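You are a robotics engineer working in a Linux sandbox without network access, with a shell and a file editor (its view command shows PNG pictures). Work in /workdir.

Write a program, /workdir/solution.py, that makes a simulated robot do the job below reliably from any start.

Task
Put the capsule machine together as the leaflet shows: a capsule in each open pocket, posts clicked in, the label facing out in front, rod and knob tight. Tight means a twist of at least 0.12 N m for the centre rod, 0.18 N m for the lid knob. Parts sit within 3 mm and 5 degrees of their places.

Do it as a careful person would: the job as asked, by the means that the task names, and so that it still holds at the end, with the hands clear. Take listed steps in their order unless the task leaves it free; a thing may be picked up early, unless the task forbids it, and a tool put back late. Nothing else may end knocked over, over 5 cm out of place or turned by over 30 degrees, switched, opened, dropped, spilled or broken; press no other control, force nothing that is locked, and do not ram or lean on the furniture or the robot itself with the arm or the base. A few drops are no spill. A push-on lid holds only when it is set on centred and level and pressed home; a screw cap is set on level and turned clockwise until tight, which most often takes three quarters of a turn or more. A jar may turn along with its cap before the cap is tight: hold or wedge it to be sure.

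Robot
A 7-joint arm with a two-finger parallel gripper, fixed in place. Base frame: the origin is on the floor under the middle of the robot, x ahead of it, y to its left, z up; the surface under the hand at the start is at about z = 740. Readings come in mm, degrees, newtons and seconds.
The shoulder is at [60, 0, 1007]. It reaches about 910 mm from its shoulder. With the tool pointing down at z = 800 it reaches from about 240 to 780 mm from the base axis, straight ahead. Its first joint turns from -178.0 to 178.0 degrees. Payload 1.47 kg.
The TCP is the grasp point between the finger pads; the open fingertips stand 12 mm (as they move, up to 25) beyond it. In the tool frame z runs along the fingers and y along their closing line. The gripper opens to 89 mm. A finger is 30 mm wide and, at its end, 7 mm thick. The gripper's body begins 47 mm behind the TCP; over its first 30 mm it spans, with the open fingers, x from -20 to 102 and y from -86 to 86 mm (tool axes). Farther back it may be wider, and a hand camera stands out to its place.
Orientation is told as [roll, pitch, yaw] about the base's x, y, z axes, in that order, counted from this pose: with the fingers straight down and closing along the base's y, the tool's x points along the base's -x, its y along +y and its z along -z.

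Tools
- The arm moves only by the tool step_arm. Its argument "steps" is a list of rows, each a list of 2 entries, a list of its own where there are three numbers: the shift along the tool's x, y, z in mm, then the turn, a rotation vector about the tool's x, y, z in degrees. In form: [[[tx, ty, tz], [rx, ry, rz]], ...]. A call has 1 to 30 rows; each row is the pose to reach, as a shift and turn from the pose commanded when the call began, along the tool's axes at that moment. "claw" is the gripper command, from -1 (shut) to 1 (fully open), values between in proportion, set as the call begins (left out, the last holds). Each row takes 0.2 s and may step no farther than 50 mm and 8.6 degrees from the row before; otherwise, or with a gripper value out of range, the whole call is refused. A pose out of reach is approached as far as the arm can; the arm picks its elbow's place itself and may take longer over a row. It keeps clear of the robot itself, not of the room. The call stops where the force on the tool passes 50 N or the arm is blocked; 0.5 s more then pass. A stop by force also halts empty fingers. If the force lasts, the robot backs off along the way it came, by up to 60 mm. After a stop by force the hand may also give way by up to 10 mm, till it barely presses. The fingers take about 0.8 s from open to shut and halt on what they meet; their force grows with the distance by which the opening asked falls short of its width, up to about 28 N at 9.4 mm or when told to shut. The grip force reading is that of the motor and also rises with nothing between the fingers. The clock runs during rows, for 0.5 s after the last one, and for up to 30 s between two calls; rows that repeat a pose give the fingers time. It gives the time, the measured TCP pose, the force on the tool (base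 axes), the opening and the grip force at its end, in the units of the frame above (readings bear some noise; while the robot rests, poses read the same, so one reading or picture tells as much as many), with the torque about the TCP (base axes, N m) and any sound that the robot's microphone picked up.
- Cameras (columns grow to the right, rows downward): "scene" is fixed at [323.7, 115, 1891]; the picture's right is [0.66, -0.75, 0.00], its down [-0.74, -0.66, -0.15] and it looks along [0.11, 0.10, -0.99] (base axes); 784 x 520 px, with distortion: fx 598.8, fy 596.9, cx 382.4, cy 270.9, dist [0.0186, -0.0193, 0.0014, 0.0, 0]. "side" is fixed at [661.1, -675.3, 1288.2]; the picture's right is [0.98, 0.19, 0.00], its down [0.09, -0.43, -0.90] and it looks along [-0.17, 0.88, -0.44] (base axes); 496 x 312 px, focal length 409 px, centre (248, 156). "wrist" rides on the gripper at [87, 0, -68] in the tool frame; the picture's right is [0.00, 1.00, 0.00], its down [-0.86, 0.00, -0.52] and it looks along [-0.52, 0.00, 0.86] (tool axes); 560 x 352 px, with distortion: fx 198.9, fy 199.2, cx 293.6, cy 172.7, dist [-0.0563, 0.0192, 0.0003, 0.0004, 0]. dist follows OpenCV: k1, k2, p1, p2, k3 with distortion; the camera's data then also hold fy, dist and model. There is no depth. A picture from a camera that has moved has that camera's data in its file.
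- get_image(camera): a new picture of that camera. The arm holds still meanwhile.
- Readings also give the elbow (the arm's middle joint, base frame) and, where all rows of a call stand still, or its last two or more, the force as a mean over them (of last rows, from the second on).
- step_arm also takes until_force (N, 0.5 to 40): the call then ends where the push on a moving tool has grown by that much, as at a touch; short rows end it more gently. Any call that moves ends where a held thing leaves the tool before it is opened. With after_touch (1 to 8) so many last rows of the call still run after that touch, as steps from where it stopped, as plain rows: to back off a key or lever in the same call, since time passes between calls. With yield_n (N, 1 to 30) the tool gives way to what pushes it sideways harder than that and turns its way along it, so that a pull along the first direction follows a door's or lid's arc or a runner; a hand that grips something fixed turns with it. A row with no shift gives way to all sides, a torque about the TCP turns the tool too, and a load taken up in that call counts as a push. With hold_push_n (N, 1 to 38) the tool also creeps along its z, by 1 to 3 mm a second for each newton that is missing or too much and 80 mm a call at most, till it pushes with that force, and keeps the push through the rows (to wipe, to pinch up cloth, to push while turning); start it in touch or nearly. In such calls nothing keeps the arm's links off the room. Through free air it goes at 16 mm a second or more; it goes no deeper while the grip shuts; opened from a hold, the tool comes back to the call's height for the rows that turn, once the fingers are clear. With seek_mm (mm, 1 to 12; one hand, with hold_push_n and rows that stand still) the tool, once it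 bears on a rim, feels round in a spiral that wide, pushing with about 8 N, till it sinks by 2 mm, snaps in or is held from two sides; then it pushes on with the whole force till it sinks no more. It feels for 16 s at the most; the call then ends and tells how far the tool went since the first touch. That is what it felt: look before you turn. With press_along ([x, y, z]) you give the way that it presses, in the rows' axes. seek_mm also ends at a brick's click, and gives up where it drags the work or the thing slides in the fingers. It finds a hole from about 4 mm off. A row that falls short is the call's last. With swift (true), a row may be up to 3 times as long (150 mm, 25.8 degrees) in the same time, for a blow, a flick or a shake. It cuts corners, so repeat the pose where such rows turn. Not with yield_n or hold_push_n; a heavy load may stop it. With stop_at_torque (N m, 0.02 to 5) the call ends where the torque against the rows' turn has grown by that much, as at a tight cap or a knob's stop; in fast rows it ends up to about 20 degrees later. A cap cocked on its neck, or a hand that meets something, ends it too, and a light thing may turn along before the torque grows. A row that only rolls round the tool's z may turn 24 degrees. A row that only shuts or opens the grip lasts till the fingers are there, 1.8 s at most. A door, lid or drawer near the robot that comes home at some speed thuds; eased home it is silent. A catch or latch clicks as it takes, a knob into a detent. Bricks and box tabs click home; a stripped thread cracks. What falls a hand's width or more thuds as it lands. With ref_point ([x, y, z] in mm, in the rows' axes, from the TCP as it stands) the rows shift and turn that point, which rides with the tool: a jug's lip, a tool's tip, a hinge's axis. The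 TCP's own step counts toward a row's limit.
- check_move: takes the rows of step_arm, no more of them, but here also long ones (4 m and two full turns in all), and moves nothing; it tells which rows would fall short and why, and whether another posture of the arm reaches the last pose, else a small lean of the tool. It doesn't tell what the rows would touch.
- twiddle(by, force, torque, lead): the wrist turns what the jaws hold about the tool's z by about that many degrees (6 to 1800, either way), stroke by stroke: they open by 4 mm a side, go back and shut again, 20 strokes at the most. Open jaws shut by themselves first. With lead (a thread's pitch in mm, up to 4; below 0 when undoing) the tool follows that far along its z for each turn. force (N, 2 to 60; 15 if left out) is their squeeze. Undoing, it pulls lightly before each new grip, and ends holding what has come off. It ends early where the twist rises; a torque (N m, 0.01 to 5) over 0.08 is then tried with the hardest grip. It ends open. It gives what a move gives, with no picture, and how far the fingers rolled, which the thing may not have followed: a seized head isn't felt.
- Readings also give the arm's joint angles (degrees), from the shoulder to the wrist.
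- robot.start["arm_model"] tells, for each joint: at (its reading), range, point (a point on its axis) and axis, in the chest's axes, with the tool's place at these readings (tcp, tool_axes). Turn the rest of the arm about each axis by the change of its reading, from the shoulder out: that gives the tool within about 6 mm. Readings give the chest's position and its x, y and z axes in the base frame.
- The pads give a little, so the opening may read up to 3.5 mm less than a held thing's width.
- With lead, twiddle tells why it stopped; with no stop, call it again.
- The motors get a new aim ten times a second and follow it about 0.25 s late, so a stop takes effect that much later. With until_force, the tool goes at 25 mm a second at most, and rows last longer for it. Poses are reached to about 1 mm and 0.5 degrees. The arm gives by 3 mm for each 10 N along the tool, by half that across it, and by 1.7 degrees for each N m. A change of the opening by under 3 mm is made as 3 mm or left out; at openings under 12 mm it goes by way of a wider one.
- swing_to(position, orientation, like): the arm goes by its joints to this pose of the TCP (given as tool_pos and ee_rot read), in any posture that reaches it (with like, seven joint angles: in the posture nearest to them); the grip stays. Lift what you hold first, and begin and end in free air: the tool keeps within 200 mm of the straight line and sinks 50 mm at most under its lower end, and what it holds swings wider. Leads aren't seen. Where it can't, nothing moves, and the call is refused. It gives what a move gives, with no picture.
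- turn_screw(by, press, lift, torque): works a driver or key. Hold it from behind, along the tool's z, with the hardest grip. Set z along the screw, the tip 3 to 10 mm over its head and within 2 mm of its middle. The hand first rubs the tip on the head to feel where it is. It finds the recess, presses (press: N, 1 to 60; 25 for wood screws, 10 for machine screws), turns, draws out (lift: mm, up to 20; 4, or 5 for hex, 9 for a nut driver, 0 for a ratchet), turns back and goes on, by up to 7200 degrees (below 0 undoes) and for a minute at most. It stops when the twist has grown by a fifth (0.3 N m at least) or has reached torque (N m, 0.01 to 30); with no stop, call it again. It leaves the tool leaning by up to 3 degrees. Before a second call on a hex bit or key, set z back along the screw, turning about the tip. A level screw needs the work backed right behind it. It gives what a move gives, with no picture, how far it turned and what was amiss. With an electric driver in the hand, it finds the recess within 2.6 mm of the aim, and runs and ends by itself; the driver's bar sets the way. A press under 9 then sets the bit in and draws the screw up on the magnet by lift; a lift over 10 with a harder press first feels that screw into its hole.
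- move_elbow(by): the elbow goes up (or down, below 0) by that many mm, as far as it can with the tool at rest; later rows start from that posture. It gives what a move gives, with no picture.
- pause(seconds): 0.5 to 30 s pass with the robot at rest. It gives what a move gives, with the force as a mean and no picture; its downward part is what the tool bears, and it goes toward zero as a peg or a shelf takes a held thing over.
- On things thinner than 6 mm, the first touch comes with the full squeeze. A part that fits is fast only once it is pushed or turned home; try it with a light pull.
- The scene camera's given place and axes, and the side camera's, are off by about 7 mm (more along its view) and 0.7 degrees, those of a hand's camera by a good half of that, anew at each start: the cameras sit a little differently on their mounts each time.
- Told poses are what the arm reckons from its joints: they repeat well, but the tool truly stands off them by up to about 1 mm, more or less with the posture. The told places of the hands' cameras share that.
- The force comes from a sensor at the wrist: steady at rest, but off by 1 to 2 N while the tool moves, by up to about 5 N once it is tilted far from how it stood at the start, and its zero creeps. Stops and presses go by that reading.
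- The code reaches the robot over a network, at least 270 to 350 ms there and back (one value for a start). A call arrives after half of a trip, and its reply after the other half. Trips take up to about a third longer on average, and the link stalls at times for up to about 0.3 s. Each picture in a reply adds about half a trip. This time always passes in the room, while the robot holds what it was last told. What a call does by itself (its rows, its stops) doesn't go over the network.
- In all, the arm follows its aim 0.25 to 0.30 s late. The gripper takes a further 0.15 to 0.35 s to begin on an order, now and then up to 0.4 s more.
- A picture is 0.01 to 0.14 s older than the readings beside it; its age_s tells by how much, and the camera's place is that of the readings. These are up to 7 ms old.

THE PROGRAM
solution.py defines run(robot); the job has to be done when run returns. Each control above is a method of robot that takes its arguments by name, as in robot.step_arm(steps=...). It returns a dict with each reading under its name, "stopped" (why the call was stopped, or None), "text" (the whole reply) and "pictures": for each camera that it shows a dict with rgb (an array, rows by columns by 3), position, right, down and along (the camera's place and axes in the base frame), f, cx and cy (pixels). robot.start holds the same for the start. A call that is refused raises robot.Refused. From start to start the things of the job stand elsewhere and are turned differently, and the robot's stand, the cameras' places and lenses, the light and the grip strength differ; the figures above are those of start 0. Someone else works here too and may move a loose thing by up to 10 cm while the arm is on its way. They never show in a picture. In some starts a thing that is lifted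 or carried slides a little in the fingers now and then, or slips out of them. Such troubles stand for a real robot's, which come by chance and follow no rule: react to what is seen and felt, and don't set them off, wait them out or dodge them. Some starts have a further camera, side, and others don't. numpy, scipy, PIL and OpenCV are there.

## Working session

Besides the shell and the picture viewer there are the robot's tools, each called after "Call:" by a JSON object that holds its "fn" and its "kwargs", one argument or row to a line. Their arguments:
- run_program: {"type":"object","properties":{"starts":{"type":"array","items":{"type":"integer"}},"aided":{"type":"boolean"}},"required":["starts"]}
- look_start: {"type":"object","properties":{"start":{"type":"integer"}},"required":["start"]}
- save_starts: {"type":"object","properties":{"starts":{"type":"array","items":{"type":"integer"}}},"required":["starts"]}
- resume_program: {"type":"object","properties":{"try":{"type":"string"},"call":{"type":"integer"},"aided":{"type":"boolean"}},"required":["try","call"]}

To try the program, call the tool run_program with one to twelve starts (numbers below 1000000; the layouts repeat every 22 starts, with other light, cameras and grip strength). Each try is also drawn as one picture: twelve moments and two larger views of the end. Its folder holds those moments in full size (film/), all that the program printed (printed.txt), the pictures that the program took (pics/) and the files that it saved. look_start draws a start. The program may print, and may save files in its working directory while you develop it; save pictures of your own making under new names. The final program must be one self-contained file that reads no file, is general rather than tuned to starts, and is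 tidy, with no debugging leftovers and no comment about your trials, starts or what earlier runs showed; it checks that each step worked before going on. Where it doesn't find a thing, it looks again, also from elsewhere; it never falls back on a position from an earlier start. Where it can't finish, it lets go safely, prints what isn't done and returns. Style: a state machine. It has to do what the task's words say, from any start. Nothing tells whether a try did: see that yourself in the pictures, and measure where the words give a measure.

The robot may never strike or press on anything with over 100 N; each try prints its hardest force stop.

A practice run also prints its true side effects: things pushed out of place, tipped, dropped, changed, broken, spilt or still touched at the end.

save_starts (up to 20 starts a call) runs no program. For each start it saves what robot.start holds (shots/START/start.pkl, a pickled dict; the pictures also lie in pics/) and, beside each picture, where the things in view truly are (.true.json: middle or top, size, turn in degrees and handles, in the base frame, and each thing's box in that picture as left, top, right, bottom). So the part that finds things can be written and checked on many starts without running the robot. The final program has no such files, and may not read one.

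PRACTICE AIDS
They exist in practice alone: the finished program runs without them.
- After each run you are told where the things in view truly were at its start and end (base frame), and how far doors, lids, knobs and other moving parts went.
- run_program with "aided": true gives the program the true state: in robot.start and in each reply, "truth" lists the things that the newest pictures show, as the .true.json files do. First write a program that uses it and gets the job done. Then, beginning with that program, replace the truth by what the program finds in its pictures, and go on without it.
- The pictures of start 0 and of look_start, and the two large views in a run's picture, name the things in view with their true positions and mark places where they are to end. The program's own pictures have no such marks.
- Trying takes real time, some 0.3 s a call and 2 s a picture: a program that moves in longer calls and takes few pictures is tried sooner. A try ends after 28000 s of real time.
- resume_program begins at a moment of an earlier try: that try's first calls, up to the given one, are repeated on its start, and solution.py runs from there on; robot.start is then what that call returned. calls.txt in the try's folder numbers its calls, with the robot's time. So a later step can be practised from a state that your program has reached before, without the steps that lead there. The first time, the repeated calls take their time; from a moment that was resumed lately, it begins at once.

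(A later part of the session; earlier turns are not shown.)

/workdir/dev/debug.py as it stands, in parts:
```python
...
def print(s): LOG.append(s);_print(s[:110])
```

```bash
cd /workdir && sed -n 2020,2470p solution.py
```

```text
            self.reach_round(part.pose, self.grip)
        self.shut_on(self.grip)
        self.failed_grips = []
        if part.shape is LID and arm.opening > self.grip.width + 1 and self.mishaps < 2:
            self.mishaps += 1
            arm.set_jaws(self.grip.loose)
            self.withdraw(self.grip.depth + 20)
            part.pose = part.pose @ frame(yaw=90)
            return self.approach
        return self.lift

    def lift(self):
        part, arm = self.part, self.arm
        self.source, self.mishaps, self.misfit, self.is_felt = part.pose, 0, False, False
        miss = carry(inverse(arm.pose), (part.pose @ self.grip.tool)[:3, 3])
        self.held = self.first_held = frame(miss[0], 0, miss[2]) @ inverse(self.grip.tool)
        arm.gripped = arm.opening
        in_rack, bearing_before = self.scene.in_rack(part, self.source), arm.reply["ft_force"][2]
        start = arm.aim
        if not arm.move(shifted(start, HANDLING[part.shape].draw * UP), 10):
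            raise Setback("it does not come up")
        if in_rack and arm.reply["ft_force"][2] < bearing_before - 3.5:
            arm.move(start, 4, until_force=12)
            self.let_go()
            raise Setback("it sticks in the rack")
        return self.settle if part.shape is PANE and not in_rack else self.bring

    def settle(self):
        """Sets the foot of a long part on the table, to feel how far it has slid in the fingers.
        A pane, which then stands square by itself, is gripped anew."""
        part, arm, others = self.part, self.arm, self.scene.things(self.part)
        poses = np.array(self.stopovers(True)[1])
        margins = arm.kinematics.solve(frame(z=45) @ poses @ inverse(self.first_held))[1]
        pose = best_station(arm.kinematics, poses[margins > 2], self.grip, self.grip.loose, 45, others)[1]
        self.is_felt = True
        if pose is None:
            return self.bring
        target = pose @ inverse(self.first_held)
        arm.travel(shifted(target, 45 * UP), others, carry(self.held, part.shape.skin))
        for _ in range(2):
            arm.move(shifted(target, -12 * UP), 2, until_force=3.5)
        if part.shape is PANE:
            arm.gripped, self.first_held, target = 0.0, inverse(self.grip.tool), pose @ self.grip.tool
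            arm.set_jaws(self.grip.loose)
            arm.move(shifted(arm.aim, (target - arm.aim)[2, 3] * UP), 4, until_force=6)
            arm.move(target, 4, until_force=6)
            self.shut_on(self.grip)
            arm.gripped = arm.opening
        self.held = self.first_held = self.first_held @ frame(z=(target - arm.pose)[2, 3])
        arm.move(shifted(arm.aim, 25 * UP), 10)
        return self.bring

    def bring(self):
        """Carries the part over its goal, and measures there how it sits in the hand."""
        part, arm, scene = self.part, self.arm, self.scene
        hover = shifted(self.goal() @ inverse(self.held), (self.catches()[0] + HOVER) * UP)
        arm.travel(hover, scene.things(part), carry(self.held, part.shape.skin))
        picture = arm.picture()
        doubt = 0.7 if self.mishaps or self.is_felt else 2
        self.held = fit_in_hand(picture, part.shape, self.first_held, self.grip.pinch, doubt, not self.is_felt)
        part.pose = picture.tool @ self.held
        if part.slot is not None and not self.is_felt and gap(self.held, self.first_held)[0] > 3:
            return self.settle
        if self.aside is None and not scene.track(scene.body, [picture], part):
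            self.mishaps += 1
            raise Setback("the machine is not where it was")
        if self.aside is not None and scene.in_rack(part, self.aside):
            slot = inverse(scene.rack.pose) @ self.aside
            scene.track(scene.rack, [picture], part)
            self.aside = scene.rack.pose @ slot
        return self.insert

    def insert(self):
        """Lowers the part by feel; where it catches on a rim, tries again a little to the side."""
        part, arm, handling = self.part, self.arm, HANDLING[self.part.shape]
        goal, catches = self.goal(), np.array(self.catches())
        slack = max(catches.min() - 15, handling.proud + 3.3)
        if self.aside is not None:
            slack = max(slack, 6 if self.scene.in_rack(part, goal) else 20)
        stretch = (3, 0.7, 0) if part.shape in (PANE, DRAWER) else (1, 1, 0)
        height = catches[0] + HOVER - 3
        for peck in PECKS[:13 if self.setbacks == 0 else None]:
            target = shifted(goal @ inverse(self.held), carry(frame(yaw=yaw_of(goal)), peck * stretch))
            start = shifted(target, height * UP)
            lifted = shifted(arm.aim, max(start[2, 3] - arm.aim[2, 3], 0) * UP)
            arm.follow([*between(arm.aim, lifted, 10, 5), *between(lifted, start, 10, 3)])
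            height = self.sink(target, catches, 4)
            if height > slack and abs(catches - height).min() > 4:
                height = self.sink(target, catches, 11)
            if height < -5:
                raise Setback("it meets nothing where its seat should be")
            if height < slack:
                break
            height += 3.5
        else:
            raise Setback("it does not go in")
        in_line = np.linalg.norm((arm.pose - goal)[:2, 3]) < 2 and tilt_of(arm.pose @ POINT_DOWN) < 2
        return self.screw if handling.torque and in_line and self.aside is None else self.release

    def release(self):
        self.let_go()
        self.arm.set_jaws(self.grip.loose)
        self.withdraw(self.grip.depth + 20)
        if self.aside is None:
            return self.check
        raise Setback("it was put down for a new grip")

    def check(self):
        """Looks whether the part sits in its place."""
        part, scene = self.part, self.scene
        stopped_short = (part.pose - scene.place_of(part))[2, 3] > 3.5 and not HANDLING[part.shape].proud
        picture = self.arm.picture()
        scene.track(scene.body, [picture], part)
        if not scene.sits_in_place([picture], part):
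            raise Setback("it does not show in its place")
        return self.probe if stopped_short else self.secure

    def secure(self):
        last_steps = {ROD: self.screw, KNOB: self.screw, POST: self.click, PANE: self.probe}
        return last_steps.get(self.part.shape, self.next_part)

    def probe(self):
        """Feels whether the part has gone all the way in."""
        self.misfit = self.feel_top() > 2.5
        self.withdraw(20)
        if self.misfit:
            raise Setback("it does not go all the way in")
        return self.read_label if self.part.shape is PANE and self.part.symmetry == 1 else self.next_part

    def read_label(self):
        pane, things = self.part.pose, self.scene.things()
        pictures = [self.arm.look_at(carry(pane, LABEL.mean(0)), 200, yaw_of(side) + 90, things)
                    for side in look_alikes(pane, 2)]
        outward, inward = (label_match(pictures, side) for side in look_alikes(pane, 2))
        self.misfit = inward > outward + 0.2
        if self.misfit:
            raise Setback("its label faces in")
        return self.next_part

    def click(self):
        """Presses on the post with the shut fingers, harder step by step, till it is heard to click."""
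        arm = self.arm
        before = self.feel_top()
        for _ in range(12):
            if "snap" in arm.sounds or "click" in arm.sounds or arm.reply["ft_force"][2] > 40:
                break
            arm.move(shifted(arm.aim, -3 * UP), 1.5)
        after = self.feel_top(again=True)
        self.withdraw(20)
        if after > 2.5 or not ("snap" in arm.sounds or "click" in arm.sounds or after < max(before - 1, 0.8)):
            self.misfit = after > 4 or self.setbacks % 2 == 1
            raise Setback("it does not click in")
        return self.next_part

    def screw(self):
        """Turns the rod or the knob by its top, stroke by stroke, till it is hard to turn."""
        part, arm, handling = self.part, self.arm, HANDLING[self.part.shape]
        if arm.gripped:
            self.let_go()
            part.seated = True
        else:
            rise = self.feel_top()
            self.withdraw(20)
            self.take_in_place(grips(part.shape)[:1], rise)
        for _ in range(int(handling.proud / THREAD_PITCH / 2.5) + 3):
            arm.call("twiddle", by=900, lead=THREAD_PITCH, torque=handling.torque)
            if arm.stopped:
                break
        verdict = arm.stopped
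        arm.set_jaws(self.grip.loose)
        self.withdraw(self.grip.depth + 20)
        self.scene.track(self.scene.body, [arm.picture()], part)
        rise = self.feel_top()
        self.withdraw(20)
        if rise > 2.2:
            self.take_in_place(grips(part.shape)[:1], rise)
            self.misfit = bool(verdict) or rise > handling.proud - 1
            if verdict:
                arm.call("twiddle", by=-900, lead=-THREAD_PITCH)
            raise Setback("it does not screw down")
        return self.tighten

    def tighten(self):
        """Gives the last twist in small steps, and measures it at rest. The rod's thin shaft would
        slip in the fingers, so it is taken by its collar."""
        arm, shape = self.arm, self.part.shape
        asked = HANDLING[shape].torque
        collar = [Grip(ROD, frame(z=72, pitch=tilt), 22, -np.sign(tilt) * 9, 6) for tilt in (-40, -50, 55)]
        self.grip, pose = self.station(collar if shape is ROD else grips(shape)[:9], 0)
        self.reach_round(pose, self.grip)
        axis = frame(*carry(arm.pose, self.grip.pinch[:3, 3]))
        zero, torques = arm.torque_about(axis), [0.0]
        self.shut_on(self.grip)
        while len(torques) < 30 and min(torques[-2:]) < asked + 0.06 and torques[-1] < asked + 0.12:
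            arm.follow([axis @ frame(yaw=-turn) @ inverse(axis) @ arm.aim for turn in (0.5, 1, 1)])
            torques.append(arm.torque_about(axis) - zero)
        arm.set_jaws(self.grip.loose)
        torque = max(torques) - max(arm.torque_about(axis) - zero, 0)
        self.withdraw(self.grip.depth + 20)
        if torque < asked + 0.03:
            raise Setback("it is not tight yet")
        print(f"{self.part.name}: tight at {torque:.2f} N m")
        return self.next_part

    def recover(self):
        """With the part in hand, tries once more and then puts it back; else draws back and looks anew."""
        arm = self.arm
        if arm.gripped:
            self.mishaps += 1
            if self.mishaps > 1 or self.setbacks > PATIENCE:
                self.aside = self.resting_place()
            if self.mishaps < 5 and self.setbacks < PATIENCE + 3:
                return self.settle if self.part.slot is not None and self.mishaps % 2 else self.bring
            arm.move(shifted(arm.aim, (TABLE - arm.aim[2, 3]) * UP), 4, until_force=4)
        if self.held is not None:
            self.let_go()
        if arm.opening < WIDE_OPEN - 5:
            arm.set_jaws(max(arm.opening + 7, 14))
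            self.withdraw(45)
        if self.setbacks > PATIENCE:
            return self.finish
        return self.survey if self.part is None else self.find

    def finish(self):
        self.arm.rise_to(TABLE + 380)

    # ---- what the states share

    def sweep(self):
        """Pictures of the whole table from high up, from a little elsewhere after each setback."""
        arm = self.arm
        arm.unwind()
        overview = Picture(self.robot.start["pictures"]["scene"], Camera())
        green = overview.on_level(np.argwhere(overview.colours["green"])[::20, ::-1], TABLE)
        ahead = np.percentile(arm.kinematics.azimuth(green), [3, 97]).mean() + (0, 8, -8)[self.setbacks % 3]
        side = np.copysign(36, arm.kinematics.azimuth(arm.pose[:3, 3]) - ahead)
        pictures = []
        for azimuth in (ahead + side, ahead, ahead - side):
            eye = arm.kinematics.shoulder + 475 * heading(azimuth)
            pose = frame(*eye[:2], TABLE + 440, azimuth + 180, 33) @ POINT_DOWN @ frame(*-arm.camera.mount[:3, 3])
            room = room_for(hand(WIDE_OPEN).skin, [pose], self.scene.things())[0]
            arm.travel(shifted(pose, max(TRAVEL_ROOM + 5 - room, 0) * UP), self.scene.things())
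            pictures.append(arm.picture())
        return pictures

    def look_around(self, point, distance, turns):
        facing, pictures = self.arm.kinematics.azimuth(point) + 180, []
        for turn in turns:
            pictures.append(self.arm.look_at(point, distance, facing + turn, self.scene.things(),
                                             pitches=(15, 0, 30, 50, 70), unlike=pictures))
        return pictures

    def look_closely(self):
        spot = grounded([self.last_seen], self.scene.things(self.part))[0] + 20 * UP
        distance = 190 if self.part.shape in SQUAT and self.setbacks % 2 == 0 else 250
        return self.look_around(spot, distance, 25 * (self.setbacks % 3 - 1) + np.array([100, 0, -100]))

    def sits_right(self, pictures):
        """Whether close pictures show the part in its place after all."""
        part, scene = self.part, self.scene
        part.seated = False
        top = carry(scene.place_of(part), part.shape.height * UP)
        views = [p for p in by_view(pictures, top) if np.linalg.norm((p.pose[:3, 3] - top)[:2]) < 170]
        return (len(views) > 1 and scene.track(scene.body, views, part)
                and not self.misfit and scene.sits_in_place(views, part))

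    def stopovers(self, is_held=False):
        """Poses at which the part may be put down: in the rack, standing, leaning and lying."""
        part, shape, scene, kinematics = self.part, self.part.shape, self.scene, self.arm.kinematics
        slots = [pose for slot in scene.free_slots(part) for pose in look_alikes(slot, shape.symmetry)]
        points = free_spots(scene.table, kinematics.shoulder, scene.things(part), part.pose[:3, 3])
        standing = [laid_on(shape, point, frame(yaw=yaw)) for point in points for yaw in range(0, 360, 45)]
        leaning = [laid_on(shape, point, frame(yaw=yaw, pitch=SAFE_LEAN[shape]) @ frame(yaw=side))
                   for point, yaw, side in itertools.product(points, range(0, 360, 45), range(0, 360, 90))
                   if shape in SAFE_LEAN]
        lying = [laid_on(shape, point, frame(yaw=kinematics.azimuth(point) + yaw, pitch=90) @ frame(yaw=side))
                 for yaw, point, side in itertools.product((45, -45, 0, 90, -90), points, range(0, 360, 90))
                 if side * (shape.symmetry or 4) < 360 and shape not in (DECK, WHEEL, PANE, LID)]
        return slots, standing * (is_held or part.slot is None), leaning, lying

    def fresh_grips(self):
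        """The part's grips, without those that are much like one that has failed twice."""
        return [grip for grip in grips(self.part.shape)
                if sum(max(gap(grip.tool, failed.tool)) < 12 for failed in self.failed_grips) < 2]

    def plan(self, options):
        """Chooses a grip that leads to the part's place or, failing that, to a spot for a better grip."""
        part, kinematics, handling = self.part, self.arm.kinematics, HANDLING[self.part.shape]
        place, others = self.scene.place_of(part), self.scene.things(part)
        others = [(shape, frame(*pose[:3, 3], yaw_of(pose)) if shape is PANE and tilt_of(pose) < 10 else pose)
                  for shape, pose in others]    # panes that lean in their slots give way
        slots, standing, leaning, lying = self.stopovers()

        def choice(some, source, targets, rise=handling.draw + 5):
            return targets and choose_grip(kinematics, part.shape, some, look_alikes(source, part.symmetry),
                                           targets, rise, others)

        def upright_choice(some, source):
            return (choice(some, source, look_alikes(place, part.symmetry), handling.catches[0] + HOVER)
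                    or choice(some, source, slots) or choice(some, source, standing) or choice(some, source, leaning))

        chosen = upright_choice(options, part.pose)
        if not chosen:
            options = [grip for grip in options if choice([grip], part.pose, look_alikes(part.pose, part.symmetry))]
            legs = (choice(options, part.pose, [pose]) for pose in lying
                    if gap(pose, part.pose)[0] > 40 or pose[:3, 2] @ part.pose[:3, 2] < 0.9)
            chosen = next((leg for leg in legs if leg and upright_choice(grips(part.shape), leg[2])), None)
        if chosen:
            self.grip, part.pose, target = chosen
            self.turn, self.aside = inverse(place) @ target, target if gap(place, target)[0] > 1 else None
        return bool(chosen)

    def resting_place(self):
        """Where to put down a part that does not go in; after a failure there, anywhere in the open."""
        part, scene, kinematics = self.part, self.scene, self.arm.kinematics
        others, rise = scene.things(part), HANDLING[part.shape].draw + 5
        for poses in itertools.islice(filter(None, self.stopovers()), self.mishaps // 4, None):
            pose = best_station(kinematics, poses, self.grip, self.grip.loose, rise, others)[1]
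            if pose is not None:
                return pose
        spot = free_spots(scene.table, kinematics.shoulder, others, part.pose[:3, 3])[0]
        return laid_on(part.shape, spot, self.source)

    def raising(self, pose):
        """The best way to tip up the pane from a pose; a plain one that lies flat has two edges to choose from."""
        others = self.scene.things(self.part)
        if abs(pose[2, 1]) <= 0.7:
            return Righting(pose, grips(PANE)[0], others)
        alikes = [flip for flip in flips(PANE, pose) if flip[2, 1] * pose[2, 1] > 0][:self.part.symmetry]
        return max((Raising(self.arm.kinematics, self.scene.table, alike, grip, others)
                    for alike in alikes for grip in grips(PANE)[:2]), key=lambda option: option.play)

    def drag(self, options, top, opening, push):
        """Bears on a point of the part and takes it through the first of some runs of moves that is in reach."""
        part, arm, scene = self.part, self.arm, self.scene
        ways = (pressing_way(arm.kinematics, moves, top, opening, scene.things(part)) for moves in options)
        tools = next(filter(len, ways), None)
        if tools is None:
            return False
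        arm.set_jaws(opening)
        arm.travel(shifted(tools[0], 30 * UP), scene.things())
        arm.move(shifted(tools[0], -8 * UP), 2, until_force=3)
        tools = [*[tools[0]] * 5, *tools]
        for first in range(0, len(tools), 15):
            rows = [shifted(tool, (arm.aim - tool)[2, 3] * UP) for tool in tools[first:first + 15]]
            arm.follow(rows, hold_push_n=push, press_along=(-arm.aim[2, :3]).tolist())
            if arm.stopped or np.linalg.norm(arm.reply["ft_force"][:2]) > 2 * push + 3:
                break
        part.pose = shifted(arm.pose, (tools[0] - arm.pose)[2, 3] * UP) @ inverse(tools[0]) @ part.pose
        self.last_seen, self.failed_grips = carry(part.pose, part.shape.middle), []
        self.withdraw(30)
        return True

    def goal(self):
        return self.scene.place_of(self.part) @ self.turn if self.aside is None else self.aside

    def catches(self):
        handling = HANDLING[self.part.shape]
        return handling.catches if self.aside is None else (handling.draw - 12,)

    def reach_round(self, pose, grip):
        """Slides the open fingers onto a part at a pose."""
        arm, tool = self.arm, pose @ grip.tool
        arm.set_jaws(grip.wide)
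        arm.travel(tool @ frame(z=-grip.depth - 12), self.scene.things())
        self.feel_way_to(tool)

    def feel_way_to(self, tool):
        slack = 3 if len(self.failed_grips) < 2 else 7
        if not self.arm.move(tool, 4, until_force=6) and gap(self.arm.pose, tool)[0] > slack:
            raise Setback("the fingers ran into something")

    def straddle_pane(self):
        """Pushes a pane in the rack upright by its very top before the fingers go down round it.
        Leaning, it may be too near the next one, and would wedge in its slot as it came up."""
        part, grip = self.part, self.grip
        waist = part.pose @ frame(z=7)
        upright = frame(*waist[:3, 3], yaw_of(waist)) @ frame(z=-7)
        shallow = shifted(upright, (PANE.height - 4.5 - carry(grip.tool, hand(grip.wide).skin)[:, 2].min()) * UP)
        self.reach_round(shifted(shallow, carry(part.pose - upright, PANE.height * UP)), grip)
        self.feel_way_to(shallow @ grip.tool)
        self.feel_way_to(upright @ grip.tool)
        part.pose = upright

    def shut_on(self, grip):
        self.arm.set_jaws(0)
        if self.arm.opening < 1:
            self.decoys.append(self.last_seen)
        if abs(self.arm.opening - grip.width) > 1.5 + 0.05 * grip.width:
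            raise Setback(f"the fingers shut to {self.arm.opening} mm instead of {grip.width} mm")

    def station(self, options, rise):
        """The first of some grips that reaches the part in its place, and the part's pose for it."""
        poses = look_alikes(shifted(self.scene.body.pose @ self.part.seat, rise * UP), self.part.symmetry)
        for grip in options:
            pose = best_station(self.arm.kinematics, poses, grip, grip.wide, 15, self.scene.things(self.part))[1]
            if pose is not None:
                return grip, pose
        raise Setback("it cannot be reached in its place")

    def take_in_place(self, options, rise):
        self.grip, pose = self.station(options, rise)
        self.reach_round(pose, self.grip)
        self.shut_on(self.grip)

    def feel_top(self, again=False):
        """Sets the shut fingertips on the part and tells how far it stands over its place."""
        arm, shape = self.arm, self.part.shape
        if again:
            arm.move(shifted(arm.pose, 4 * UP))
        else:
            self.grip, pose = self.station(fingertips_on(shape), 0)
            arm.set_jaws(0)
            arm.travel(shifted(pose @ self.grip.tool, (HANDLING[shape].proud + 8) * UP), self.scene.things())
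        arm.move(shifted(arm.aim, -24 * UP), 1.2, until_force=3.5)
        rise = (arm.pose @ self.grip.pinch - self.scene.place_of(self.part))[2, 3] - shape.height
        if rise < -4:
            self.misfit = True
            raise Setback("it is not in its place")
        return rise

    def sink(self, target, catches, force):
        """Goes down till the push has grown by force, slowly near each rim; tells the height over target."""
        heights = [self.arm.aim[2, 3] - target[2, 3]]
        while heights[-1] > -8:
            near_rim = abs(np.r_[catches, HANDLING[self.part.shape].proud] - heights[-1] + 3).min() < 6
            heights.append(heights[-1] - (1.5 if near_rim else 4))
        if len(heights) > 1:
            self.arm.follow([shifted(target, height * UP) for height in heights[1:]], until_force=force)
        return self.arm.pose[2, 3] - target[2, 3]

    def let_go(self):
        """Notes that the part no longer rides with the hand."""
        self.part.pose = self.arm.pose @ self.held
        self.last_seen = carry(self.part.pose, self.part.shape.middle)
        if not self.arm.gripped:
            self.part.pose = None
        self.arm.gripped, self.held = 0.0, None

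    def withdraw(self, distance):
        """Draws the fingers back and opens them wide as soon as there is room."""
        arm = self.arm
        back = arm.aim @ frame(z=-distance)
        higher = [shifted(back, rise * UP) for rise in range(20, 160, 20)]
        room = room_for(hand(WIDE_OPEN).skin, higher, self.scene.things())
        arm.follow([*between(arm.aim, back, 15, 5), *between(back, higher[np.argmax(room > 5)], 20, 5)])
        arm.set_jaws(WIDE_OPEN)


def run(robot):
    Job(robot).run()
```

```bash
cd /workdir && grep -n -i -E "\b(start [0-9]|trial|earlier run|practice|aided|tried|showed|was seen|we saw)\b" solution.py | head; python3 -c "import ast,sys; ast.parse(open('solution.py').read()); print('ok')"; cp solution.py dev/final_v9.py; md5sum solution.py
```

```text
771:    tried = []
774:        if not views or any(np.linalg.norm((seed - point)[:2]) < near for point, near in tried):
779:        tried.append((seed, max(span / 2, 0.6 * shape.radius * (quality > 0.6))))
1526:        self.seat = place     # where it was seen to sit, in the body's frame
1943:            raise Setback("it is not where it was seen")
ok
72be39ce0f5b1fc848b08878f4d5eb73  solution.py
```

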